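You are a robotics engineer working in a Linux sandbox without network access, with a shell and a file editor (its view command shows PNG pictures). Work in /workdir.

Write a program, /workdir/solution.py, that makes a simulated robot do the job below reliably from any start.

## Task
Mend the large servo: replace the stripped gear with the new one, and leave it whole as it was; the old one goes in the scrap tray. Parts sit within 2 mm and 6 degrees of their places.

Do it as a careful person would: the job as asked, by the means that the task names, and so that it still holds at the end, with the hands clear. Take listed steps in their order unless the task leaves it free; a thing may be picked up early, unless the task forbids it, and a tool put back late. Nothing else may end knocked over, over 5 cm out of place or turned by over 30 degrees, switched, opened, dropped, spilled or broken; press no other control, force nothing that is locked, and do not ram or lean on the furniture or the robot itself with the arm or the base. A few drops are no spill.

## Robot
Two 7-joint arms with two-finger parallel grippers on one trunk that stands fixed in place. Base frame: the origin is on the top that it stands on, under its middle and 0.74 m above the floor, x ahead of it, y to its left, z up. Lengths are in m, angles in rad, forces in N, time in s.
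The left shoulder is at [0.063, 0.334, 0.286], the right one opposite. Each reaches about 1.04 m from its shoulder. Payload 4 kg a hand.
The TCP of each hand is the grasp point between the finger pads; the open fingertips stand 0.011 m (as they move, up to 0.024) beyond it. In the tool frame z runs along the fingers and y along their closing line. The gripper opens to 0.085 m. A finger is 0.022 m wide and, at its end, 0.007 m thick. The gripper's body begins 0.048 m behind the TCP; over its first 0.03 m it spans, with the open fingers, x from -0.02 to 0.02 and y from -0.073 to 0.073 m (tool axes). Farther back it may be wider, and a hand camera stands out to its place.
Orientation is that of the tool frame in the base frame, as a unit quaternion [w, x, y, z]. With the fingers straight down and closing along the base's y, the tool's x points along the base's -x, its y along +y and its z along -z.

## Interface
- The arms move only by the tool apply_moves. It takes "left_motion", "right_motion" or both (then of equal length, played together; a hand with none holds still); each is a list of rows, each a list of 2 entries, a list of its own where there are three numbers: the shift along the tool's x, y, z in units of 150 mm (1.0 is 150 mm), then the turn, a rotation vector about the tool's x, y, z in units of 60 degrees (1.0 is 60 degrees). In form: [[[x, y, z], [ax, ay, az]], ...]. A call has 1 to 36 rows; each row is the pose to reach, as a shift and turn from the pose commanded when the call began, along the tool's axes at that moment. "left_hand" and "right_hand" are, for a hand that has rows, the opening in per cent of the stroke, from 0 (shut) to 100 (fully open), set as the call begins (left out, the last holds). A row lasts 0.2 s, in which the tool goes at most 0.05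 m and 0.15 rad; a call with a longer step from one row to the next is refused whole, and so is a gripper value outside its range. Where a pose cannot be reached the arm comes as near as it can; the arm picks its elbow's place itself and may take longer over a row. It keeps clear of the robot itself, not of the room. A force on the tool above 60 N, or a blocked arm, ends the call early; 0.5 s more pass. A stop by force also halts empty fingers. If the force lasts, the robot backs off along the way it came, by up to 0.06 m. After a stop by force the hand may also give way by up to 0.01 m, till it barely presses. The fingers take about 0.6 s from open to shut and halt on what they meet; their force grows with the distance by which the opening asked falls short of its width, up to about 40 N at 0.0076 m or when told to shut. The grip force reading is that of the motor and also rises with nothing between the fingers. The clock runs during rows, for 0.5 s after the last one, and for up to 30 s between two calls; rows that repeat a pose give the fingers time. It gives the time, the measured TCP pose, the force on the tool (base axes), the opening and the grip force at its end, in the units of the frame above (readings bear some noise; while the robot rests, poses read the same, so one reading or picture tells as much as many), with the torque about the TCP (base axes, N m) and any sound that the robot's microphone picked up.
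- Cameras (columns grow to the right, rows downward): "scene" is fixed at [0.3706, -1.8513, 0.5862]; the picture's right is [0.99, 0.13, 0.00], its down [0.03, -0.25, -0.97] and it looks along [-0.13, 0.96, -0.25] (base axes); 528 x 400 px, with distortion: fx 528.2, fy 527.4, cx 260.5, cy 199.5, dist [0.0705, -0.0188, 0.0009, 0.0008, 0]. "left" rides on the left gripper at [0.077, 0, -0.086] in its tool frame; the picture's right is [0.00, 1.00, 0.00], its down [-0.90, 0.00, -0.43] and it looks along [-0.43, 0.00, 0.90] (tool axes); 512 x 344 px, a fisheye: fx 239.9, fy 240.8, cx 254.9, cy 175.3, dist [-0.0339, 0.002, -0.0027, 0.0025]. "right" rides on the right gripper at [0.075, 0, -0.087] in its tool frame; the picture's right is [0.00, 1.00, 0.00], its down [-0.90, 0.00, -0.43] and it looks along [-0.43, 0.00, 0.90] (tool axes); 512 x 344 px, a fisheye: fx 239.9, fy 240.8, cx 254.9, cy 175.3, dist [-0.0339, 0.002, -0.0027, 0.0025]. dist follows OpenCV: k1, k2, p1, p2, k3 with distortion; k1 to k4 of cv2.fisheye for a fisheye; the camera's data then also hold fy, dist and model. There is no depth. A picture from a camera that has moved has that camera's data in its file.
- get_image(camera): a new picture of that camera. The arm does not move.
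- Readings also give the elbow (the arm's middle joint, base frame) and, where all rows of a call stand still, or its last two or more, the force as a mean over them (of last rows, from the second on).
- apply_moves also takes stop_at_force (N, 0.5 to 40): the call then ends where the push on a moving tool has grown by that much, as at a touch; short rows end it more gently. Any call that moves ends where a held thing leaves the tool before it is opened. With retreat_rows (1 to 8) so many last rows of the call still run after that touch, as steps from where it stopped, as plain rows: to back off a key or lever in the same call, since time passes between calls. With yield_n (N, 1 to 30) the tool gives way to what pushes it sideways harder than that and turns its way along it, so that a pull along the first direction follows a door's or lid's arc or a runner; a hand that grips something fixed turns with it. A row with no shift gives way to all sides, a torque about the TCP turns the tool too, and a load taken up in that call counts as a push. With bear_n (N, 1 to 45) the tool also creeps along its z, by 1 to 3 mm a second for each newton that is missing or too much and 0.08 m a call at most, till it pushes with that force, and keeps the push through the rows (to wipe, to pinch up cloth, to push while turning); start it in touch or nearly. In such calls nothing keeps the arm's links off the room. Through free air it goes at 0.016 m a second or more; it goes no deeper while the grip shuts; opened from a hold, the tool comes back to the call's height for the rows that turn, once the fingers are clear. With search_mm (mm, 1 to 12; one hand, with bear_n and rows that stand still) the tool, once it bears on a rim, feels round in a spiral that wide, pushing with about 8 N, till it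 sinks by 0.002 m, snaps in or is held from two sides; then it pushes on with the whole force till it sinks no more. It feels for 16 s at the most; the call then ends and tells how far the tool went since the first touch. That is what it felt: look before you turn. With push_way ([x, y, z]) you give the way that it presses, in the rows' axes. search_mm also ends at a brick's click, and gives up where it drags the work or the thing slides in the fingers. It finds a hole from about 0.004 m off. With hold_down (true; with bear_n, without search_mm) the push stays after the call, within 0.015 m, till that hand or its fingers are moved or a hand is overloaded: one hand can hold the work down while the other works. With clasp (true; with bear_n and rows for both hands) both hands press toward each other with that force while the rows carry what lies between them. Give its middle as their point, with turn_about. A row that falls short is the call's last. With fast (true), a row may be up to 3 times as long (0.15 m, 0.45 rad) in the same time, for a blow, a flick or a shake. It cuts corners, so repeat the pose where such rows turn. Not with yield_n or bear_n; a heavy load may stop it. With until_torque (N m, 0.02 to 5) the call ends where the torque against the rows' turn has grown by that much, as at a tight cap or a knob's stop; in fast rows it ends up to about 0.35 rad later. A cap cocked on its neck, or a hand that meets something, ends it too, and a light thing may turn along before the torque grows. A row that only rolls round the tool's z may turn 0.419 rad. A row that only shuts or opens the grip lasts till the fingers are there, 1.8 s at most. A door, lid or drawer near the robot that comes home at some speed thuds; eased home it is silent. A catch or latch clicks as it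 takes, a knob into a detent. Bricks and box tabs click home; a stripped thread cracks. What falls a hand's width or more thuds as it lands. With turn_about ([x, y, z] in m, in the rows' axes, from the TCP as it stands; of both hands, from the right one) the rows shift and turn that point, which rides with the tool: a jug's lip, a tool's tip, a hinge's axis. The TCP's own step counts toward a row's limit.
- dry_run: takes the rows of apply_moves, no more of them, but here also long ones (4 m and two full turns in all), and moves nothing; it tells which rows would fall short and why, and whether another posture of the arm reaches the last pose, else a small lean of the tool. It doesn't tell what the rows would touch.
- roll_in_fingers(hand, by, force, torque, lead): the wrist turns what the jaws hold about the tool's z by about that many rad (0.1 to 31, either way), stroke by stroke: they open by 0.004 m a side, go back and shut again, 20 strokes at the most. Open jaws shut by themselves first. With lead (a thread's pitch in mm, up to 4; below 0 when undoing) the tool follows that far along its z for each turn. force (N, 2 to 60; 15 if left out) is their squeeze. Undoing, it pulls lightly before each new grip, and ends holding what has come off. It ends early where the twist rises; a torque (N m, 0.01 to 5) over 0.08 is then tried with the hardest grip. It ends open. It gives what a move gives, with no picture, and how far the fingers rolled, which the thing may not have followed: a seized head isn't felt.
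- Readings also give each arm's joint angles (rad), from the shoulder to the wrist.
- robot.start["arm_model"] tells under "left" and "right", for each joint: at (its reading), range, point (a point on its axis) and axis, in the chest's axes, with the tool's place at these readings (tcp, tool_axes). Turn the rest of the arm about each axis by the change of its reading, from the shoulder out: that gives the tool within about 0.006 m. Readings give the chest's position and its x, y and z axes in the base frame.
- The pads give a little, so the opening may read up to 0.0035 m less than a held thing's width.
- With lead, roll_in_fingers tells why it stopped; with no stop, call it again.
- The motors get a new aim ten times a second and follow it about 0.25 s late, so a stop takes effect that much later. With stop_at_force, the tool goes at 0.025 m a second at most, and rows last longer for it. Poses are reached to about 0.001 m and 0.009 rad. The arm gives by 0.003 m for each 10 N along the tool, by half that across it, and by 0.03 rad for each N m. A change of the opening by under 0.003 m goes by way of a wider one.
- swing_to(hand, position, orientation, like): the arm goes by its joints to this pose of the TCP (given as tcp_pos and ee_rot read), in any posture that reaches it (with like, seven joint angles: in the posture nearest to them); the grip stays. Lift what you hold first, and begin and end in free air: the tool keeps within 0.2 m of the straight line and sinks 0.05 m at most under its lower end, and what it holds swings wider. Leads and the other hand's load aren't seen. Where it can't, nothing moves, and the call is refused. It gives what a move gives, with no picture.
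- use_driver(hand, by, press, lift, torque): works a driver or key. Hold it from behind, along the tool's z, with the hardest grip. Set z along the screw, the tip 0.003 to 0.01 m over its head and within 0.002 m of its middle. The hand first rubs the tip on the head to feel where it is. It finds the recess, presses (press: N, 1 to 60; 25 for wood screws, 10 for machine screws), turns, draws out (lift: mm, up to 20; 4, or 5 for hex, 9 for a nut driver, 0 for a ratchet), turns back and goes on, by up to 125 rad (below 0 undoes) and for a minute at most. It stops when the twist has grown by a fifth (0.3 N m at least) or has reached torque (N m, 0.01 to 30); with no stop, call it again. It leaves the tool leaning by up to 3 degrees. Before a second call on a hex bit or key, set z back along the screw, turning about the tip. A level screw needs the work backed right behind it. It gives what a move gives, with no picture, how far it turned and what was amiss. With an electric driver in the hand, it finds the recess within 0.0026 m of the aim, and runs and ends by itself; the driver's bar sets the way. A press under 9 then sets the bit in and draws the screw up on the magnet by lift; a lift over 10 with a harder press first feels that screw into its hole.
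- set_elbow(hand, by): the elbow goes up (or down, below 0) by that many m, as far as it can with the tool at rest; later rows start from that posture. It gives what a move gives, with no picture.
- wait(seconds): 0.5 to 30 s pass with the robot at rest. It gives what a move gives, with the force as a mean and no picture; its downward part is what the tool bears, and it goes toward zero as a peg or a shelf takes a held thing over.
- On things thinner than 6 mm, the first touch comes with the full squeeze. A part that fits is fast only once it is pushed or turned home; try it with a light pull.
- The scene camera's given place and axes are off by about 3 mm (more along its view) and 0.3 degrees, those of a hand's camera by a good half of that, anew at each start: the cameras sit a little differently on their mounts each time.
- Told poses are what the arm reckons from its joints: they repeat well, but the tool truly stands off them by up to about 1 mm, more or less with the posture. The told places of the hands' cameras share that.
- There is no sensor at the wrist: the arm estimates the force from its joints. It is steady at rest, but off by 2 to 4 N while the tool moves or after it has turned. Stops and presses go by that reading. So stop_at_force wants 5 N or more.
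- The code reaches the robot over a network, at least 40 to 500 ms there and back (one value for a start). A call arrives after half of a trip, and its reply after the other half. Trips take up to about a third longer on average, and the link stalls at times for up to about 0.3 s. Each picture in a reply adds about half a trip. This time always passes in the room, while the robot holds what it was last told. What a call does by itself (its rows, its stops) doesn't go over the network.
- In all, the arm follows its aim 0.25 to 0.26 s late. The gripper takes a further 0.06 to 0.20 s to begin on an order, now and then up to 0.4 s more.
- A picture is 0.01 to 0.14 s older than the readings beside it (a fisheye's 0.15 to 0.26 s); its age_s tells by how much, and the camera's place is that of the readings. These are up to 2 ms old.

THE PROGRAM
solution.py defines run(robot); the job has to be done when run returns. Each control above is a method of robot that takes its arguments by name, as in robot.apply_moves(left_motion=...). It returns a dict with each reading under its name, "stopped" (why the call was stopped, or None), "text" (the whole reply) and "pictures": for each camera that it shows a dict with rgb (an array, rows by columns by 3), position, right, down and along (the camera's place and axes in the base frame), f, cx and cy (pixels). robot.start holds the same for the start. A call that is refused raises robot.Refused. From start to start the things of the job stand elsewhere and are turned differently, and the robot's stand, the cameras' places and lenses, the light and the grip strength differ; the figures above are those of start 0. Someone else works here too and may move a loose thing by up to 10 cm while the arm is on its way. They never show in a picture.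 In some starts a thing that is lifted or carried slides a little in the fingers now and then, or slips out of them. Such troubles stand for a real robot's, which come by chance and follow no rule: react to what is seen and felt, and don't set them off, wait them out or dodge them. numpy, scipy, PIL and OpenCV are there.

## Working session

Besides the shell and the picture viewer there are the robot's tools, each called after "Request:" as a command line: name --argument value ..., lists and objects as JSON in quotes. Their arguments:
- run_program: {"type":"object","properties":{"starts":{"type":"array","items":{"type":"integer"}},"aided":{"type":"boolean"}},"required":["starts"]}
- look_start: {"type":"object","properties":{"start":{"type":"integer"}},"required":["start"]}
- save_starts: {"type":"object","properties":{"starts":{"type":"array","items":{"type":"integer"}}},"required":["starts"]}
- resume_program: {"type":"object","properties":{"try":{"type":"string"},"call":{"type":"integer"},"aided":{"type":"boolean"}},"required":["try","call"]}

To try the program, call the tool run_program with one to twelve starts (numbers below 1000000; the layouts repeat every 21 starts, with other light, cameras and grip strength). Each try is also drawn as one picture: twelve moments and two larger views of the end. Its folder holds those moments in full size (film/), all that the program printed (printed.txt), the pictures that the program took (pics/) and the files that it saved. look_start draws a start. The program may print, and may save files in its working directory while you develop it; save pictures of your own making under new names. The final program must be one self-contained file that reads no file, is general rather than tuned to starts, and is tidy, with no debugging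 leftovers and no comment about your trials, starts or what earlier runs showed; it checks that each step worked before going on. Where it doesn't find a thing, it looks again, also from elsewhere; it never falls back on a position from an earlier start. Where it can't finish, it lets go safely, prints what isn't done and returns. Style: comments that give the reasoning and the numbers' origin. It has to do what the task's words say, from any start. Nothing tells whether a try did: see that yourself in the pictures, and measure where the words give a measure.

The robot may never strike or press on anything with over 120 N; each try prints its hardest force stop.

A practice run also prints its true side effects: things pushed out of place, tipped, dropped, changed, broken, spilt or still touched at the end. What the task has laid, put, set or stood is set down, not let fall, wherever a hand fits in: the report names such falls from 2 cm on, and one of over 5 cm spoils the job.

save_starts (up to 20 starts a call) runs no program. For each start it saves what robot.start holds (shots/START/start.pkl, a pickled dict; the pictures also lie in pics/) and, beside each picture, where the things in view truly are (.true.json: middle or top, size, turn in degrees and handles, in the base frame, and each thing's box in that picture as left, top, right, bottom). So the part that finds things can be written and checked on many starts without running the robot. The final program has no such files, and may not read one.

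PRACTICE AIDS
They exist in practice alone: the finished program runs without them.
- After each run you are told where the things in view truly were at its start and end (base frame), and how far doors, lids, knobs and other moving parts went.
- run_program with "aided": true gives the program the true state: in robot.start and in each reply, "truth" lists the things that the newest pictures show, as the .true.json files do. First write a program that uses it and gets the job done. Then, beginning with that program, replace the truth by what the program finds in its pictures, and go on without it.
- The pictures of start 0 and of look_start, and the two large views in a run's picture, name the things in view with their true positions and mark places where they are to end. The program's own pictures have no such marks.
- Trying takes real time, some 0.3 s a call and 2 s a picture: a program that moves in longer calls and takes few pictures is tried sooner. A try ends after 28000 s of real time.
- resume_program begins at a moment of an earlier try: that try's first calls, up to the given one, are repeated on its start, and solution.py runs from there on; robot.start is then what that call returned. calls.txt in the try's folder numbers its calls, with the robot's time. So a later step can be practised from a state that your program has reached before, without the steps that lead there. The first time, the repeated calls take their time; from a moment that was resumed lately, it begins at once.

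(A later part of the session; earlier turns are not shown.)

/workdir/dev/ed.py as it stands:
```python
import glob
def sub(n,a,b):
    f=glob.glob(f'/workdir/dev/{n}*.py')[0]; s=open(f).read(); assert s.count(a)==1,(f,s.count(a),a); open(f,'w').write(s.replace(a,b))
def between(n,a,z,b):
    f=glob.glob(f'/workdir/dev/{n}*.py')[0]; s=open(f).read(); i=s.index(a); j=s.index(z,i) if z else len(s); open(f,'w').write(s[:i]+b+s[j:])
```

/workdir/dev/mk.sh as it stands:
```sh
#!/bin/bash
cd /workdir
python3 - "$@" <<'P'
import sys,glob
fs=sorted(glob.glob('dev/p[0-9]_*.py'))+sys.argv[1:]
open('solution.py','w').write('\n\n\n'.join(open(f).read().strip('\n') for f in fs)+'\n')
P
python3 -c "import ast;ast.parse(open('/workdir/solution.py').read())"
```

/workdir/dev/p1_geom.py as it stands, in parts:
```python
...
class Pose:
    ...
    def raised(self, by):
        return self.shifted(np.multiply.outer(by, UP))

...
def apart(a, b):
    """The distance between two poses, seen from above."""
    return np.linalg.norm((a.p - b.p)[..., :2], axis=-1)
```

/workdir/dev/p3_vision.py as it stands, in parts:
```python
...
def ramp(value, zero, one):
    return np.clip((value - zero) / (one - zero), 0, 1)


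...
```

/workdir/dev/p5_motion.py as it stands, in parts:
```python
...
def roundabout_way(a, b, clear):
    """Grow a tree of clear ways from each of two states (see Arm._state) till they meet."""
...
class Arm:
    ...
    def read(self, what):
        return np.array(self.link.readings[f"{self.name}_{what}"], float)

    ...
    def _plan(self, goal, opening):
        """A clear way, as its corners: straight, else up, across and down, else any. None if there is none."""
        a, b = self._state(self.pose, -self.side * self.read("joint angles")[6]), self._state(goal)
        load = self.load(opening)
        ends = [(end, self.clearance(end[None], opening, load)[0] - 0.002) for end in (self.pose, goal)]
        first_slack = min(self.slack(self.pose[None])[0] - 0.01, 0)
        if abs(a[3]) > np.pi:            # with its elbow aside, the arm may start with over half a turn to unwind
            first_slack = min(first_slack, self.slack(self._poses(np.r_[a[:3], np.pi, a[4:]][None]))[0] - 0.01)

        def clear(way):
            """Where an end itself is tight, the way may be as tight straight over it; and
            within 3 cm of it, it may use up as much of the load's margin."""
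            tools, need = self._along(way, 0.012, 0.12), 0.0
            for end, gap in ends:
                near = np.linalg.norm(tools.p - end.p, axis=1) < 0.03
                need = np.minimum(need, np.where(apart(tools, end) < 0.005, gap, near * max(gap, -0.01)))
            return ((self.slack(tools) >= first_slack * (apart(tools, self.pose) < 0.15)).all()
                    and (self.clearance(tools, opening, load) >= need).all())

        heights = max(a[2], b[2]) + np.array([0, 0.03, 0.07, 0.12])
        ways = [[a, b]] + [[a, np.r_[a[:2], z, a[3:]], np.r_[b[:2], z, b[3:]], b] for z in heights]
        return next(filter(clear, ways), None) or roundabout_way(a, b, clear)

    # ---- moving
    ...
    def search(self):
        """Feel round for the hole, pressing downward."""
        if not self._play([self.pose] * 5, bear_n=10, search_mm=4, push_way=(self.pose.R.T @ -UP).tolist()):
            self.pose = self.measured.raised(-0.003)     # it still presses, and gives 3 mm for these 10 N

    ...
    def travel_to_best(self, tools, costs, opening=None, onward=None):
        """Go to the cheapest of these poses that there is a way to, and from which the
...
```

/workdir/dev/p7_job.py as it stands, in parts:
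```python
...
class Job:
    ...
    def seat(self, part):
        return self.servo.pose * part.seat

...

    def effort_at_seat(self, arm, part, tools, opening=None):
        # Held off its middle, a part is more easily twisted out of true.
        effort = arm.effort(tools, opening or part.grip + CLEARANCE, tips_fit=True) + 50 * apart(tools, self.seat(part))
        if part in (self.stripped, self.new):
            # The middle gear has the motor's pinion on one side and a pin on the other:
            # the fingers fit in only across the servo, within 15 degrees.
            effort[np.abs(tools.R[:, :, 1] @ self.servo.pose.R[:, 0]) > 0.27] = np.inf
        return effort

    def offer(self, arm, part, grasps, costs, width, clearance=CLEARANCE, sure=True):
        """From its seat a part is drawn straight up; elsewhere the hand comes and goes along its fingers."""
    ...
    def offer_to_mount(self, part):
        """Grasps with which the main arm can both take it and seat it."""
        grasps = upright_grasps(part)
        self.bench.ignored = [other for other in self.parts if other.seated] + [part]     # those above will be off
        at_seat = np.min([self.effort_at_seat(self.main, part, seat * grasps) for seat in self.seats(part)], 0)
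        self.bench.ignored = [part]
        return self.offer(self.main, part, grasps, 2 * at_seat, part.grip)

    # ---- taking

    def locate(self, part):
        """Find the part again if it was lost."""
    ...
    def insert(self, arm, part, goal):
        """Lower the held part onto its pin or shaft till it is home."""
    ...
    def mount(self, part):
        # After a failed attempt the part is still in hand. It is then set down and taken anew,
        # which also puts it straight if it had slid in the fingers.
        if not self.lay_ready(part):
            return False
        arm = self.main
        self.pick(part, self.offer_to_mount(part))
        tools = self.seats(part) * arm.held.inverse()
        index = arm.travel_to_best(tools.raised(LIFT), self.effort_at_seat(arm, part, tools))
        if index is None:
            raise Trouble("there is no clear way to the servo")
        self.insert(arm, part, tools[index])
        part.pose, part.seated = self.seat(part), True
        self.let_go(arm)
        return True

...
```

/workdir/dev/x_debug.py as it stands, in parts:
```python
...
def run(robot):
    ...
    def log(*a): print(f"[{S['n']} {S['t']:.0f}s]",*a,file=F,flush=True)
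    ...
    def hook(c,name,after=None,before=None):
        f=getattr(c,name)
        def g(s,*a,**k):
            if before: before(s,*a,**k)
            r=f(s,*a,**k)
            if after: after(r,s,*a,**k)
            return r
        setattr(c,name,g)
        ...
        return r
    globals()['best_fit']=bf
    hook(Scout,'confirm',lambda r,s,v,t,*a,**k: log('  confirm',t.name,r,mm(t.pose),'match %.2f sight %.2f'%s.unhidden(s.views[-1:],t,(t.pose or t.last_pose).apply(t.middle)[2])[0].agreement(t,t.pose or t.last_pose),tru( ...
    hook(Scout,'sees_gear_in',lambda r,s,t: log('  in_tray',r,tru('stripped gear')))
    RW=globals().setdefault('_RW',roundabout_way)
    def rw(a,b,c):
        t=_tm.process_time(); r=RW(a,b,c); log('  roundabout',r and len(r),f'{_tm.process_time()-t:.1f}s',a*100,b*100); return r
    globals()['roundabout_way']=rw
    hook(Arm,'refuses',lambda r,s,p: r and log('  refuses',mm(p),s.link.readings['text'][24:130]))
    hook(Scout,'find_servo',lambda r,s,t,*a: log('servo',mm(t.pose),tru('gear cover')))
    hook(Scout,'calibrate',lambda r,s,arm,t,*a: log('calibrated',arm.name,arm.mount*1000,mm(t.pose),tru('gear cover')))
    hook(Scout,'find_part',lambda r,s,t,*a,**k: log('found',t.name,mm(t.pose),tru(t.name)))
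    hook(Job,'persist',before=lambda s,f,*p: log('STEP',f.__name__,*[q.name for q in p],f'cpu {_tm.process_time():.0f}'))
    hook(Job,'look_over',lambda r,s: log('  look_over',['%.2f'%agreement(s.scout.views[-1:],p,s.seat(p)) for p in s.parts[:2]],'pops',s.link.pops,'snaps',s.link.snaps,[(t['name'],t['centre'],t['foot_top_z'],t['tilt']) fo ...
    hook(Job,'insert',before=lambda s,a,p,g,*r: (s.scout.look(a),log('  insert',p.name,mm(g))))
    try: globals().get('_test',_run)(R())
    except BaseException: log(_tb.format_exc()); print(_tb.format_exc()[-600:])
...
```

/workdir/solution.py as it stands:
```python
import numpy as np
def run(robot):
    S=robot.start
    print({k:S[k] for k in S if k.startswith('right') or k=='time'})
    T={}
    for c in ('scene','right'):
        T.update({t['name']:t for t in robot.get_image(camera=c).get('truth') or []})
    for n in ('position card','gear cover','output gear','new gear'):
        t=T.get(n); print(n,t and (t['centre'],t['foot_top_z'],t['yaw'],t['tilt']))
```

```bash
cd /workdir && python3 - <<'E'
exec(open('dev/ed.py').read())
sub('p5','''        return next(filter(clear, ways), None) or roundabout_way(a, b, clear)
''','''        low, high = sorted((a, b), key=lambda end: end[2])
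        if low[2] < TALLEST < high[2]:   # the map misses overhangs, so it is best to cross above them all
            ways.insert(0, [a, np.r_[max(low[0], EASY_RADIUS), low[1], high[2], low[3], 0, 0], b])
        return next(filter(clear, ways), None) or roundabout_way(a, b, clear)
''')
sub('p7','''    def effort_at_seat(self, arm, part, tools, opening=None):
        # Held off its middle, a part is more easily twisted out of true.
        effort = arm.effort(tools, opening or part.grip + CLEARANCE, tips_fit=True) + 50 * apart(tools, self.seat(part))
''','''    def effort_at_seat(self, arm, part, tools, opening=None):
        # Held off its middle, a part is more easily twisted out of true.
        effort = arm.effort(tools, opening or part.grip + CLEARANCE, tips_fit=True) + 50 * apart(tools, self.seat(part))
''')
sub('p7','''        self.bench.ignored = [part]
        return self.offer(self.main, part, grasps, 2 * at_seat, part.grip)
''','''        self.bench.ignored = [part]
        if part is self.cover:
            # It is pushed over the shaft with 10 N, and tips between the pads from about 0.25 N m on.
            at_seat += 2 * ramp(OUTPUT_X - grasps.p[:, 0], 0.02, 0.025)
        return self.offer(self.main, part, grasps, 2 * at_seat, part.grip)
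''')
sub('p7','''        index = arm.travel_to_best(tools.raised(LIFT), self.effort_at_seat(arm, part, tools))
''','''        index = arm.travel_to_best(tools.raised(LIFT), self.effort_at_seat(arm, part, tools, arm.width + CLEARANCE / 2))
''')
E
cat dev/fake.py | head -150
```

```text
"""Offline stand-in robot: python3 dev/fake.py [slip|move] layouts..."""
import sys,os,json,glob,pickle,time
os.environ['OMP_NUM_THREADS']='1'; os.environ['OPENBLAS_NUM_THREADS']='1'
exec(open('/workdir/dev/off.py').read()); cv2.setNumThreads(1)
exec(compile(open('/workdir/dev/x_debug.py').read(),'/workdir/dev/x_debug.py','exec'))
from cam import project,rays
def layout(n):
    T={}
    def add(L):
        for t in L:
            if t['name']=='scrap' and 'top' in t: t=dict(t,name='scrap tray',centre=t['top'],foot_top_z=[0,.024],size=[.1,.08,.024])
            if 'centre' in t: T.setdefault((t['name'],round(t['centre'][0],2),round(t['centre'][1],2)),t)
    for f in glob.glob(f'/workdir/shots/{n}/pics/*.true.json'): add(json.load(open(f))['things'])
    for f in glob.glob(f'/workdir/runs/008_start{105+n}/views.pkl'):
        for P in load(f): add(P['truth'])
    return list(T.values())
COL={'drive wheel':(200,170,30),'gear cover':(140,40,30),'output gear':(150,120,30),'stripped gear':(95,93,88),'new gear':(190,190,185),'servo':(45,70,110),'scrap tray':(140,140,140)}
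class Fake:
    class Refused(Exception): pass
    def __init__(s,n,mode):
        s.rng=np.random.default_rng(n); n%=21; s.mode=mode
        s.start=load(f'/workdir/shots/{n}/start.pkl'); s.st=dict(s.start); s.t=0; L=layout(n); T={t['name']:t for t in L}
        s.A={k:Arm(Link(s),k,None) for k in('left','right')}; s.w={k:STROKE for k in s.A}; s.hold={k:None for k in s.A}; s.err={k:s.rng.normal(0,.002,3) for k in s.A}
        s.parts=make_parts(); s.servo=make_servo(); s.tray=make_tray(); c=T['gear cover']
        s.servo.pose=Pose(c['centre'][:2]+[0],turn_z(np.radians(c['yaw']))); s.tray.pose=tpose(T['scrap tray'],0)
        for p in s.parts[:4]: p.pose=s.servo.pose*p.seat
        g=T['new gear']; d=np.array(g['centre'])-(T['gear holder']['centre'] if n==12 else s.servo.pose.p); az=np.arctan2(d[1],d[0]) if n==12 else np.pi
        R=turn_z(az)@turn_y(np.radians(g['tilt'])); s.parts[4].pose=Pose(g['centre']-R[:,2]*.008,R)
        s.other=[]
        for t in L:
            a,b,h=t['size']; P=tpose(t,0)
            if t['name'] in('leaflet','position card'): s.other.append((P.apply(np.vstack([box(a,b,0,0),box(a,0,h,h)+[0,b*.25,0]])),(170,170,170)))
            elif t['name'] not in COL: s.other.append((P.apply(box(a,b,0,.012 if 'holder' in t['name'] else h)),(150,100,60)))
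        if 'leaflet' not in T: s.other.append((s.servo.pose.apply(np.vstack([box(.42,.19,0,0),box(.42,0,.265,.265)+[0,.05,0]])+[-.05,.29,0]),(170,170,170)))
        for a,b,r in TRUNK[1:]: s.other.append((np.vstack([np.array(e)+cylinder(2*r,-r,r) for e in (a,np.array(a)+(np.array(b)-a)*(.25 if b[2]>.5 else 1))]),(40,40,50)))
        s.other+=[(cylinder(.1,0,.05),(110,110,110))]+[(cylinder(.092,z,z+.04)+a.foot[0],(130,130,130)) for a in s.A.values() for z in np.arange(0,.28,.04)]
        s.ray={}; s.carries=0; s.when=s.rng.integers(0,9); s.moved=False
    def get_image(s,camera):
        P=dict(s.start['pictures'][camera]); T0=Arm(Link(s),camera,None).pose; T=s.A[camera].pose; D=T*T0.inverse()
        if camera not in s.ray: s.ray[camera]=rays(P,np.dstack(np.meshgrid(np.arange(512),np.arange(344)))).astype(np.float32)
        P['position']=D.apply(P['position'])
        for k in('right','down','along'): P[k]=D.R@P[k]
        Q=dict(P,position=P['position']+T.R@s.err[camera]); d=s.ray[camera]@D.R.T
        X=s.servo.pose.inverse().apply(Q['position']+d*(-Q['position'][2]/np.minimum(d[...,2:],-1e-3)))
        im=np.where(((X[...,0]<.7)&(X[...,0]>-1.6)&(X[...,1]>-.243)&(X[...,1]<.47))[...,None],np.uint8([93,118,96]),np.uint8([90,70,50]))
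        items=list(s.other)+[(t.pose.apply(p),COL[t.name] if t is not s.servo or i<3 else (30,30,30)) for t in(*s.parts,s.servo,s.tray) for i,p in enumerate(t.pieces[:5])]
        items=[(a,c,a[:,2].max()-(.03 if c==COL['scrap tray'] else 0)) for a,c in items]
        for t in s.parts:
            for x,z,dd,way in t._holes:
                if way*t.pose.axis@(Q['position']-t.pose.p)>0: items.append((t.pose.apply(cylinder(dd,z,z,x)),tuple(int(.3*c) for c in COL[t.name]),t.pose.apply(t.corners)[:,2].max()+1e-5))
        for pts,c,_ in sorted(items,key=lambda e:e[2]):
            if (unit(pts-Q['position'])@Q['along']).max()>.45: cv2.fillConvexPoly(im,cv2.convexHull(np.round(project(Q,pts)*16).astype(np.int32)),c,shift=4)
        P['rgb']=im
        return dict(text='',pictures={camera:P},truth=[dict(name=t.name,centre=t.pose.p.round(3).tolist(),foot_top_z='',yaw=round(np.degrees(t.pose.yaw)),tilt=round(np.degrees(t.pose.tilt))) for t in(*s.parts,s.tray)])
    def dry_run(s,**k): return dict(text="")
    def set_elbow(s,**k): return dict(s.st,text='')
    def floor(s,p):
        q=s.tray.pose.inverse().apply(p.place); return .004 if abs(q[0])<.045 and abs(q[1])<.035 else 0
    def gap(s,p):
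        seat=s.servo.pose*p.seat; off=np.linalg.norm((p.pose.p-seat.p)[:2])
        return p.pose.p[2]-seat.p[2]-(p.engages if off>.0012 and p.pose.p[2]>seat.p[2]+p.engages-.0021 else 0) if off<.01 else lowest(p,p.pose)-s.floor(p)
    def settle(s,p):
        seat=s.servo.pose*p.seat
        if np.linalg.norm(p.pose.p-seat.p)<.004: p.pose=Pose(seat.p,p.pose.R); return
        from scipy.spatial import ConvexHull
        E=ConvexHull(p.corners).equations; com=p.middle+[0,0,.001]; dist=-(E[:,:3]@com+E[:,3]); ok=[((com+e[:3]*d)@E[:,:3].T+E[:,3]).max()<1e-6 for e,d in zip(E,dist)]
        N=(E[ok,:3]@p.pose.R.T); n=N[np.argmin(N[:,2])]; p.pose=resting(p,np.r_[p.place[:2],s.floor(p)],turn(-tip_over(-n))@p.pose.R)
    def apply_moves(s,**k):
        n='left' if 'left_motion' in k else 'right'; A=s.A[n]; P0=A.pose; stop=None; text=''; H=s.hold[n]
        if n+'_hand' in k:
            w=k[n+'_hand']/100*STROKE
            if H and w>s.w[n]: 
                if s.gap(H[0])>.019: print('!! FALL',H[0].name)
                s.settle(H[0]); H=s.hold[n]=None
            if not H and w<s.w[n]:
                for p in s.parts:
                    pts=np.vstack([c[:len(c)//2]*f+c[len(c)//2:]*(1-f) if len(c)>8 else np.array(list(itertools.product(*np.linspace(c.min(0),c.max(0),7).T))) for c in p.pieces for f in np.linspace(0,1,5)]); q=(P0.inverse()*p.pose).apply(pts)
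                    q=q[(abs(q[:,0])<.011)&(q[:,2]<finger_reach(p.grip))&(q[:,2]>-.014)&(abs(q[:,1])<s.w[n]/2)]
                    if len(q) and np.ptp(q[:,1])>w: w=np.ptp(q[:,1]); H=s.hold[n]=[p,(P0.inverse()*p.pose).shifted([0,-(q[:,1].max()+q[:,1].min())/2,0]),s.carries==s.when and s.mode=='slip']
                s.carries+=bool(H)
                if H and H[0].snaps and H[0].pose.p[2]>.04: text='heard: pop'
            if not H or w>0: s.w[n]=w
        last=P0
        for r in k[n+'_motion']:
            T=P0*Pose(np.array(r[0])*.15,turn(np.array(r[1])*np.pi/3)); s.t+=.2
            if np.linalg.norm(T.p-last.p)>.0501 or np.linalg.norm(turn_of(T.R@last.R.T))>.1501: raise s.Refused('step')
            last=A.pose=T
            sp=hand_spheres(s.w[n]); c=s.servo.pose.inverse().apply(T.apply(sp[:,:3]))
            if (c[:,0]+sp[:,3]).max()>.7 or (c[:,1]+sp[:,3]).max()>.475: print('!! WALL',n,T.p)
            if s.mode=='move' and not s.moved and s.carries>=s.when:
                for t in(*s.parts[:3],s.parts[4],s.tray):
                    if t.pose.p[2]<.02 and not(H and H[0] is t) and .08<np.linalg.norm(T.p-t.place)<.12 and np.linalg.norm(P0.p-t.place)>.12 and not s.moved and not s.floor(s.parts[3]):
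                        for _ in range(200):
                            q=t.pose.p+np.r_[s.rng.uniform(-.07,.07,2),0]; obs=np.vstack([o[0] for o in s.other]+[o[0].mean(0) for o in s.other]+[o.pose.apply(o.corners) for o in(*s.parts,s.servo,s.tray) if o is not t])
                            if np.linalg.norm((obs-q)[:,:2],axis=1).min()>t.radius+.03: t.pose=resting(t,q*[1,1,0],turn_z(t.pose.yaw+s.rng.normal(0,.3))); s.moved=True; log('!! MOVED',t.name,q); break
            if H:
                p=H[0]; p.pose=T*H[1]
                if H[2] and np.linalg.norm((p.place-s.servo.pose.p)[:2])>.1 and s.gap(p)>.02:
                    p.pose=Pose(p.pose.p,Rotation.random(random_state=s.rng).as_matrix()); s.settle(p); log('!! SLIP',p.name,p.pose.p*1000,np.degrees(p.pose.tilt)); print('slip',p.name,round(np.degrees(p.pose.tilt)),end=' '); H=s.hold[n]=None; s.w[n]=0; stop='left the tool'; break
                if 'search_mm' in k:
                    d=(s.servo.pose*p.seat).p-p.pose.p; stop='sank'
                    if np.linalg.norm(d[:2])<.004: A.pose=T.shifted(d); text='heard: snap'*p.snaps
                elif 'stop_at_force' in k and s.gap(p)<0: A.pose=T.raised(-s.gap(p)); stop="on the row's line"; text='heard: snap' if p.snaps and abs((A.pose*H[1]).p[2]-p.seat.p[2])<1e-4 else ''
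                p.pose=A.pose*H[1]
                if stop: break
            elif 'stop_at_force' in k and s.w[n]<.002:
                tip=T.apply([0,0,.024]); top=max([0]+[c[:,2].max() for p in s.parts for c in map(p.pose.apply,p.pieces) if cv2.pointPolygonTest(cv2.convexHull(c[:,:2].astype(np.float32)),tuple(tip[:2].tolist()),False)>0])
                if tip[2]<top: A.pose=T.raised(top-tip[2]); stop="on the row's line"; break
        s.t+=.7; q,e,_=A.solve(A.pose[None]); s.st=dict(s.st); old=s.st[n+'_joint angles'][6]
        s.st.update({n+'_tcp_pos':A.pose.p,n+'_ee_rot':np.roll(Rotation.from_matrix(A.pose.R).as_quat(),1),n+'_grip_width':s.w[n],n+'_joint angles':q[0],n+'_elbow':e[0],'stopped':stop,'text':text,'time':s.t})
        return s.st
def one(a):
    n,mode=a; os.makedirs(f'/tmp/fake/{n}',exist_ok=True); os.chdir(f'/tmp/fake/{n}')
    import io,contextlib; out=io.StringIO(); t=time.process_time()
    with contextlib.redirect_stdout(out):
        r=Fake(n,mode); run(r)
    ok=all(np.linalg.norm(p.pose.p-(r.servo.pose*p.seat).p)<.002 and p.pose.tilt<.1 for p in r.parts if p is not r.parts[3]) and r.floor(r.parts[3])>0 and abs(wrap(r.parts[1].pose.yaw-r.servo.pose.yaw))<.1
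    return f"{n}({n%21}) {'OK' if ok else 'FAIL'} {r.t:.0f}s cpu {time.process_time()-t:.0f} pics {len(load('views.pkl'))} carries {r.carries} "+out.getvalue().replace('Trying again: ','').replace('\n',' ').replace('The servo is mended, and the stripped gear lies in the scrap tray.','Done')[:170]+('' if ok else ' || '+(out.getvalue()+'Not done').split('Not done')[1][:100].strip())
if __name__=='__main__':
    a=sys.argv[1:]; mode=a.pop(0) if not a[0].isdigit() else None
    from multiprocessing import Pool
    for r in Pool(2,maxtasksperchild=1).imap(one,[(int(n),mode) for n in a]): print(r,flush=True)
```

```bash
cd /workdir && python3 - <<'E'
exec(open('dev/ed.py').read())
sub('p7','''with 10 N, and tips between the pads from about 0.25 N m on.''','''with 10 N; on a lever of over 20 mm that can tip it between the pads.''')
sub('x_debug','''    hook(Arm,'refuses',''','''    hook(Arm,'_plan',lambda r,s,g,o: min(g.p[2],s.pose.p[2])<TALLEST<max(g.p[2],s.pose.p[2]) and log('  cross',r and (len(r)==3 and r[1][2]==max(r[0][2],r[2][2])),s.name,s.pose.p*1000,g.p*1000))
    hook(Arm,'refuses',''')
E
bash dev/mk.sh; awk 'length>120' solution.py | wc -l; timeout 575 python3 dev/fake.py $(seq 0 20) 2>&1 | cut -c1-150; cd /tmp/fake; for n in $(seq 0 20); do grep -h "cross True" $n/log.txt; done | wc -l; for n in $(seq 0 20); do grep -H "cross [FN]" $n/log.txt; done | cut -c1-120; for n in 5 8 16; do grep "insert gear cover" $n/log.txt; done
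```

```text
0
0(0) OK 321s cpu 19 pics 38 carries 9 Done 
1(1) OK 273s cpu 14 pics 32 carries 8 Done 
2(2) OK 278s cpu 14 pics 34 carries 8 Done 
3(3) OK 291s cpu 15 pics 34 carries 9 Done 
4(4) OK 270s cpu 12 pics 32 carries 8 Done 
5(5) OK 310s cpu 13 pics 32 carries 8 Done 
6(6) OK 284s cpu 13 pics 32 carries 8 Done 
7(7) OK 267s cpu 11 pics 32 carries 8 Done 
8(8) OK 267s cpu 13 pics 32 carries 8 Done 
9(9) OK 260s cpu 10 pics 32 carries 8 Done 
10(10) OK 262s cpu 10 pics 33 carries 8 Done 
11(11) OK 309s cpu 16 pics 37 carries 9 Done 
12(12) OK 308s cpu 18 pics 39 carries 9 Done 
13(13) OK 264s cpu 12 pics 33 carries 8 Done 
14(14) OK 274s cpu 13 pics 32 carries 8 Done 
15(15) OK 302s cpu 13 pics 32 carries 8 Done 
16(16) OK 296s cpu 14 pics 32 carries 8 Done 
17(17) OK 271s cpu 13 pics 33 carries 9 Done 
18(18) OK 283s cpu 17 pics 33 carries 9 Done 
19(19) OK 266s cpu 14 pics 32 carries 8 Done 
20(20) OK 279s cpu 15 pics 33 carries 8 Done 
47
2/log.txt:[21 40s]   cross False left [153.1 677.7 320. ] [ 93.3 537.9 191. ]
3/log.txt:[193 284s]   cross False right [  15.  -121.3  125. ] [ 371.8 -510.   320. ]
20/log.txt:[183 272s]   cross False right [   9.  -121.1  125. ] [ 371.8 -510.1  320. ]
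[158 258s]   insert gear cover [127.   31.5  81.5] yaw 89.9 tilt 170.0
[144 215s]   insert gear cover [126.8  31.6  81.5] yaw 90.3 tilt 170.0
[151 243s]   insert gear cover [127.   31.6  81.5] yaw 90.0 tilt 170.0
```

```bash
cd /workdir && python3 - <<'E'
exec(open('dev/ed.py').read())
sub('p5','''            ways.insert(0, [a, np.r_[max(low[0], EASY_RADIUS), low[1], high[2], low[3], 0, 0], b])
''','''            ways[:0] = [[a, np.r_[max(low[0], EASY_RADIUS), arc, high[2], low[3], 0, 0], b]
                        for arc in (low[1], 0.75 * low[1] + 0.25 * high[1])]
''')
E
timeout 575 python3 dev/fake.py 2 3 20 2>&1 | cut -c1-150; for n in 2 3 20; do grep -H "cross [FN]" /tmp/fake/$n/log.txt; done | cut -c1-120; bash dev/mk.sh dev/x_debug.py
```

```text
2(2) OK 278s cpu 13 pics 34 carries 8 Done 
3(3) OK 291s cpu 15 pics 34 carries 9 Done 
20(20) OK 279s cpu 10 pics 33 carries 8 Done 
/tmp/fake/2/log.txt:[21 40s]   cross False left [153.1 677.7 320. ] [ 93.3 537.9 191. ]
```

Request:
run_program --starts '[6308,131,1016,1024]' --aided true

```text
start 6308: the program ran to its end; ended at 423 s after 275 calls; force stops 0; side effects: none; picture: runs/035_start6308/film.png
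truly, at the start (base frame, m): new gear middle [0.204, 0.071, 0.008], turned -47.0 degrees; gear cover middle [0.127, 0.03, 0.062], turned -90.0 degrees; drive wheel middle [0.127, 0.014, 0.086], turned -90.0 degrees; scrap top [0.11, -0.124, 0.004], turned -65.0 degrees; leaflet middle [0.446, 0.055, 0.133], turned -92.0 degrees; trackball ball middle [0.28, -0.053, 0.025], turned 150.0 degrees; small dish middle [0.28, -0.053, 0.011], turned -113.0 degrees; position card middle [0.416, -0.435, 0.124], turned -90.0 degrees; scrap tray middle [0.11, -0.124, 0.012], turned -65.0 degrees
truly, at the end (base frame, m): new gear middle [0.127, 0.033, 0.06], turned -139.0 degrees; gear cover middle [0.127, 0.03, 0.062], turned -90.0 degrees; drive wheel middle [0.127, 0.015, 0.086], turned -90.0 degrees; stripped gear middle [0.112, -0.124, 0.012], turned -91.0 degrees; scrap top [0.11, -0.124, 0.004], turned -65.0 degrees; position card middle [0.416, -0.435, 0.124], turned -90.0 degrees; puzzle piece middle [0.167, 0.615, 0.009], turned -88.0 degrees; puzzle piece middle [0.027, 0.615, 0.009], turned -93.0 degrees; puzzle piece middle [0.167, 0.518, 0.009], turned 179.0 degrees; puzzle piece middle [0.027, 0.518, 0.009], turned -1.0 degrees; small dish middle [0.177, 0.42, 0.011], turned -90.0 degrees; puzzle piece middle [0.027, 0.421, 0.009], turned -177.0 degrees
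Trying again: the output gear slipped out of the fingers.
The servo is mended, and the stripped gear lies in the scrap tray.

start 131: the program ran to its end; ended at 363 s after 209 calls; force stops 0; side effects: none; picture: runs/035_start131/film.png
truly, at the start (base frame, m): new gear middle [0.217, 0.014, 0.008], turned 166.0 degrees; gear cover middle [0.127, 0.03, 0.062], turned -90.0 degrees; drive wheel middle [0.127, 0.014, 0.086], turned -90.0 degrees; scrap top [0.099, -0.204, 0.004], turned -54.0 degrees; leaflet middle [0.429, 0.069, 0.133], turned -95.0 degrees; position card middle [0.416, -0.435, 0.124], turned -90.0 degrees; trackball ball middle [0.26, -0.085, 0.025], turned -173.0 degrees; small dish middle [0.26, -0.085, 0.011], turned -76.0 degrees
truly, at the end (base frame, m): new gear middle [0.127, 0.033, 0.06], turned 150.0 degrees; gear cover middle [0.127, 0.03, 0.062], turned -91.0 degrees; drive wheel middle [0.127, 0.014, 0.086], turned -90.0 degrees; stripped gear middle [0.099, -0.204, 0.012], turned 30.0 degrees; scrap top [0.099, -0.204, 0.004], turned -54.0 degrees; position card middle [0.416, -0.435, 0.124], turned -90.0 degrees; puzzle piece middle [0.167, 0.615, 0.009], turned -88.0 degrees; puzzle piece middle [0.027, 0.615, 0.009], turned -93.0 degrees; puzzle piece middle [0.027, 0.518, 0.009], turned -1.0 degrees; small dish middle [0.177, 0.42, 0.011], turned -90.0 degrees; puzzle piece middle [0.027, 0.421, 0.009], turned -177.0 degrees
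Trying again: the gear cover slipped out of the fingers.
The servo is mended, and the stripped gear lies in the scrap tray.

start 1016: the program ran to its end; ended at 331 s after 213 calls; force stops 0; side effects: none; picture: runs/035_start1016/film.png
truly, at the start (base frame, m): new gear middle [0.204, 0.071, 0.008], turned -47.0 degrees; gear cover middle [0.127, 0.03, 0.062], turned -90.0 degrees; drive wheel middle [0.127, 0.014, 0.086], turned -90.0 degrees; scrap top [0.11, -0.124, 0.004], turned -65.0 degrees; leaflet middle [0.446, 0.055, 0.133], turned -92.0 degrees; trackball ball middle [0.281, -0.053, 0.025], turned 150.0 degrees; position card middle [0.416, -0.435, 0.124], turned -90.0 degrees; small dish middle [0.281, -0.053, 0.011], turned -113.0 degrees
truly, at the end (base frame, m): new gear middle [0.127, 0.033, 0.06], turned 43.0 degrees; gear cover middle [0.127, 0.03, 0.062], turned -90.0 degrees; drive wheel middle [0.127, 0.015, 0.086], turned -91.0 degrees; stripped gear middle [0.111, -0.122, 0.012], turned -90.0 degrees; scrap top [0.11, -0.124, 0.004], turned -65.0 degrees; position card middle [0.416, -0.435, 0.124], turned -90.0 degrees; puzzle piece middle [0.167, 0.615, 0.009], turned -88.0 degrees; puzzle piece middle [0.027, 0.615, 0.009], turned -93.0 degrees; puzzle piece middle [0.167, 0.518, 0.009], turned 179.0 degrees; puzzle piece middle [0.027, 0.518, 0.009], turned -1.0 degrees; small dish middle [0.177, 0.42, 0.011], turned -90.0 degrees; puzzle piece middle [0.027, 0.421, 0.009], turned -177.0 degrees
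Trying again: the fingers shut to 0.0 mm, which isn't the new gear.
The servo is mended, and the stripped gear lies in the scrap tray.

start 1024: the program ran to its end; ended at 428 s after 220 calls; force stops 0; side effects: none; picture: runs/035_start1024/film.png
truly, at the start (base frame, m): new gear middle [0.167, 0.16, 0.008], turned 30.0 degrees; gear cover middle [0.127, 0.03, 0.062], turned -90.0 degrees; drive wheel middle [0.127, 0.014, 0.086], turned -90.0 degrees; scrap top [0.123, -0.209, 0.004], turned -81.0 degrees; leaflet middle [0.424, 0.044, 0.133], turned -85.0 degrees; trackball ball middle [0.25, -0.225, 0.025], turned -173.0 degrees; small dish middle [0.25, -0.225, 0.011], turned -77.0 degrees; position card middle [0.416, -0.435, 0.124], turned -90.0 degrees; small dish middle [0.177, 0.42, 0.011], turned -90.0 degrees; scrap tray middle [0.123, -0.209, 0.012], turned -81.0 degrees
truly, at the end (base frame, m): output gear middle [0.127, 0.015, 0.069], turned -87.0 degrees; gear cover middle [0.127, 0.03, 0.062], turned -90.0 degrees; drive wheel middle [0.127, 0.015, 0.086], turned -90.0 degrees; stripped gear middle [0.125, -0.208, 0.012], turned 31.0 degrees; scrap top [0.123, -0.209, 0.004], turned -81.0 degrees; position card middle [0.416, -0.435, 0.124], turned -90.0 degrees; puzzle piece middle [0.167, 0.518, 0.009], turned 179.0 degrees; puzzle piece middle [0.027, 0.518, 0.009], turned -1.0 degrees; small dish middle [0.177, 0.42, 0.011], turned -90.0 degrees; puzzle piece middle [0.027, 0.421, 0.009], turned -177.0 degrees; trackball ball middle [0.25, -0.225, 0.025], turned -173.0 degrees; small dish middle [0.25, -0.225, 0.011], turned -77.0 degrees
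Trying again: the new gear is no longer where it was.
The servo is mended, and the stripped gear lies in the scrap tray.
```

```bash
cd /workdir && cat > dev/ins.py <<'E'
import glob,re,sys
for f in sorted(sum([glob.glob(f'runs/{r}_*/log.txt') for r in sys.argv[1:]],[])):
    s=open(f).read().split('\n')
    for i,l in enumerate(s):
        if '  insert gear cover' in l:
            g=[float(x) for x in re.search(r'cover \[(.*?)\]',l).group(1).split()]; o=[]
            for m in s[i+1:]:
                if '<insert' not in m: break
                if ' feel<' in m or ' search<' in m:
                    z=float(re.search(r'\d+ \[(.*?)\]',m).group(1).split()[2]); o.append(('S' if ' search<' in m else 'f')+'%.1f'%(z-g[2])+'!'*('snap' in m))
            print(f[5:-8],int(f.split('start')[1][:-8])%21,g[:2],l.split('tilt')[1],*o[1:])
E
python3 dev/ins.py 035; grep -h "cross [FN]" runs/035*/log.txt; grep -B8 -A14 "TROUBLE" runs/035_start1016/log.txt | grep -v "travel<look_at" | cut -c1-175; echo; grep -B7 -A200 "TROUBLE" runs/035_start6308/log.txt | grep -E "TROUBLE|found|STEP|set_fingers|best_fit" | cut -c1-160 | head -24
```

```text
035_start1016 8 [128.4, 31.8]  170.3 f8.5 S2.7 f-0.1!
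035_start1024 16 [127.3, 32.6]  169.9 f8.3 S2.9 f-0.1!
035_start131 5 [127.4, 42.5]  179.7 f0.0!
035_start6308 8 [126.6, 32.5]  169.6 f0.2!
[124 223s]   cross False left [  99.  -204.1   86.2] [153.  677.6 320. ]
[112 178s] STEP mount new gear cpu 11
[114 181s]     r travel<pick<mount 8 [205.6  71.6  81.5] yaw 164.9 tilt 179.8 err [ 0.3  0.3 -0.5] F [-3.   2.3 -2.5] w 30.4 elb 10 q 0.58 -0.02 0.02 0.67 1.64
[115 181s]   look 22 right
[115 181s]   confirm new gear True [205.8  71.3  -0. ] yaw -0.0 tilt 0.0 match 0.93 sight 1.00 TRUE [0.204, 0.071, 0.008] z [0.0, 0.016] yaw -47.0 tilt 0
[116 182s]     r slide<pick<mount 2 [205.4  71.4  62.4] yaw 164.9 tilt 179.8 err [-0.4  0.1  0.4] F [-2.3  1.1 -2.6] w 30.4 elb 10 q 0.62 -0.02 0.03 0.62 1.63
[117 184s]     r feel<pick<mount 6 [205.6  71.5  31.3] yaw 164.9 tilt 179.8 err [-0.2  0.2 -0.7] F [-2.1  0.5 -0.6] w 30.4 elb 11 q 0.69 -0.03 0.04 0.53 1.62
[118 186s]     r set_fingers<pick<mount 3 [205.6  71.5  31.3] yaw 164.9 tilt 179.8 err [-0.2  0.2 -0.7] F [-2.3  0.3 -0.6] w 0.0 elb 11 q 0.69 -0.03 0.04 0.53 1.62
[119 187s]     r set_fingers<pick<mount 3 [205.6  71.5  31.3] yaw 164.9 tilt 179.8 err [-0.2  0.2 -0.7] F [-2.1  0.6 -0.5] w 30.0 elb 11 q 0.69 -0.03 0.04 0.53 1.62
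[119 187s] TROUBLE the fingers shut to 0.0 mm, which isn't the new gear | []
[120 189s]     r slide<back_off<persist 5 [205.   71.8  82.1] yaw 164.9 tilt 179.8 err [-0.3  0.5  0.1] F [-1.  -0.5 -1.5] w 30.0 elb 10 q 0.58 -0.02 0.02 0.67 1.63
[123 190s]   look 23 right
[126 192s]   look 24 right
[130 199s]    set_elbow [1.487, 0.661, 0.283, 1.681, -0.237, 0.829, -0.576] [0.1856, 0.1398, 0.0951] []
[131 199s]   look 25 right
[134 204s]    set_elbow [1.573, 0.679, 0.415, 1.677, -0.342, 0.859, -2.058] [0.1847, 0.1401, 0.0951] []
[135 204s]   look 26 right
[135 204s]   best_fit new gear [186.8 143.4   1.6] yaw -0.1 tilt 0.8 match 0.91 TRUE [0.185, 0.143, 0.008] z [0.0, 0.016] yaw -46.0 tilt 0
[135 204s] found new gear [186.5 143.4   0. ] yaw -0.0 tilt 0.0 TRUE [0.185, 0.143, 0.008] z [0.0, 0.016] yaw -46.0 tilt 0

[130 203s] STEP mount output gear cpu 12
[136 209s]     r set_fingers<pick<mount 3 [220.8   0.6  43. ] yaw 45.0 tilt 179.9 err [0.1 0.2 0.5] F [0.  1.3 1.3] w 8.4 elb 21 q 0.59 0.16 -0.20 0.46 -0.13
[137 212s] TROUBLE the output gear slipped out of the fingers | []
[138 213s]     r set_fingers<persist<mend 3 [221.    0.6  93.1] yaw 45.0 tilt 179.9 err [0.5 0.4 0.6] F [-0.6  1.2 -2.1] w 20.0 elb 28 q 0.47 0.24 -0.19 0.62 -0
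[152 227s]   best_fit output gear [228.3  -5.7  11.6] yaw -44.9 tilt 87.4 match 0.80 TRUE [0.24, -0.017, 0.012] z [-0.005, 0.029] yaw -131.0 tilt 90
[152 227s] found output gear [228.3  -5.7  11.6] yaw -129.4 tilt 87.4 TRUE [0.24, -0.017, 0.012] z [-0.005, 0.029] yaw -131.0 tilt 90
[160 245s]     r set_fingers<pick<take 3 [238.3 -12.7  32.9] yaw -40.8 tilt 162.9 err [0.8 0.2 0.7] F [ 0.8  0.5 -0.5] w 24.8 elb 29 q 0.64 0.19 -0.88 0.55 -0.7
[166 258s]     r set_fingers<let_go<lay_down 3 [228.2  51.1  24.3] yaw -41.9 tilt 137.4 err [ 0.5  0.1 -0.1] F [-0.3 -2.   0.2] w 35.2 elb 77 q 1.02 0.39 0.28 1
[181 275s]   best_fit output gear [239.3  43.2   3.2] yaw 82.7 tilt 42.5 match 0.88 TRUE [0.248, 0.035, 0.016] z [-0.008, 0.04] yaw -101.0 tilt 45
[181 275s] found output gear [239.3  43.2   3.2] yaw -101.3 tilt 42.5 TRUE [0.248, 0.035, 0.016] z [-0.008, 0.04] yaw -101.0 tilt 45
[188 288s]     r set_fingers<pick<take 3 [261.8  26.3  37.6] yaw 124.4 tilt 156.2 err [ 0.3 -0.3  0.1] F [ 2.4 -2.7 -1.7] w 8.4 elb 50 q 0.77 -0.22 -0.36 0.71 1
[194 300s]     r set_fingers<let_go<lay_down 3 [198.  118.3  44.5] yaw -146.0 tilt 160.0 err [ 0.2 -0.2 -0.1] F [0.5 0.9 0. ] w 18.4 elb 29 q 0.66 0.19 0.59 0.2
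[211 319s]   best_fit output gear [200.9 118.9   0.5] yaw 135.1 tilt 1.0 match 0.91 TRUE [0.2, 0.118, 0.017] z [0.0, 0.034] yaw -4.0 tilt 0
[211 319s] found output gear [200.8 119.1   0. ] yaw -3.3 tilt 0.0 TRUE [0.2, 0.118, 0.017] z [0.0, 0.034] yaw -4.0 tilt 0
[218 331s]     r set_fingers<pick<mount 3 [200.3 118.4  42.3] yaw 86.8 tilt 179.5 err [ 0.4 -0.4 -0.2] F [ 0.3 -0.7  0. ] w 8.4 elb 51 q 0.74 -0.24 0.27 0.68 0.
[225 345s]     r set_fingers<let_go<mount 3 [126.1  15.4  94.3] yaw -0.3 tilt 179.4 err [ 0.1  0.1 -0. ] F [-0.8 -0.6  1.9] w 18.0 elb 6 q 0.44 0.09 -0.06 0.60 
[226 346s] STEP mount gear cover cpu 26
[232 355s]     r set_fingers<pick<mount 3 [281.4 119.8  32.6] yaw 89.1 tilt 169.6 err [ 1.  -0.1  0.1] F [ 1.1 -2.3 -1. ] w 36.0 elb 51 q 0.90 -0.24 0.30 1.01 0
[239 369s]     r set_fingers<let_go<mount 3 [126.4  32.6  82.8] yaw 89.6 tilt 169.6 err [0.3 0.1 1. ] F [ 0.5 -2.8 -0.3] w 46.4 elb 58 q 0.61 -0.31 0.26 0.86 -0
[240 370s] STEP mount drive wheel cpu 26
[247 379s]     r set_fingers<pick<mount 3 [ 41.7 119.8  28.6] yaw 134.6 tilt 179.8 err [ 1.  -0.2 -0.4] F [ 0.5 -0.5  0.6] w 28.0 elb 14 q 0.72 -0.04 0.05 0.58 
[254 392s]     r set_fingers<let_go<mount 3 [127.3  14.4 106.9] yaw 134.6 tilt 179.7 err [0.8 0.3 0.3] F [ 0.7 -1.6 -1.5] w 37.6 elb 11 q 0.41 -0.04 0.03 0.62 0
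[255 393s] STEP make_fast cpu 27
[259 402s] STEP g cpu 27
```

```bash
cd /workdir && bash dev/mk.sh && awk 'length>120' solution.py | wc -l && cp solution.py keep/v8.py && mkdir -p keep/v8_src && cp dev/p[0-9]_*.py keep/v8_src/; tail -3 solution.py
```

```text
0
        print(f"Not done: {line}.")
    if not undone:
        print("The servo is mended, and the stripped gear lies in the scrap tray.")
```

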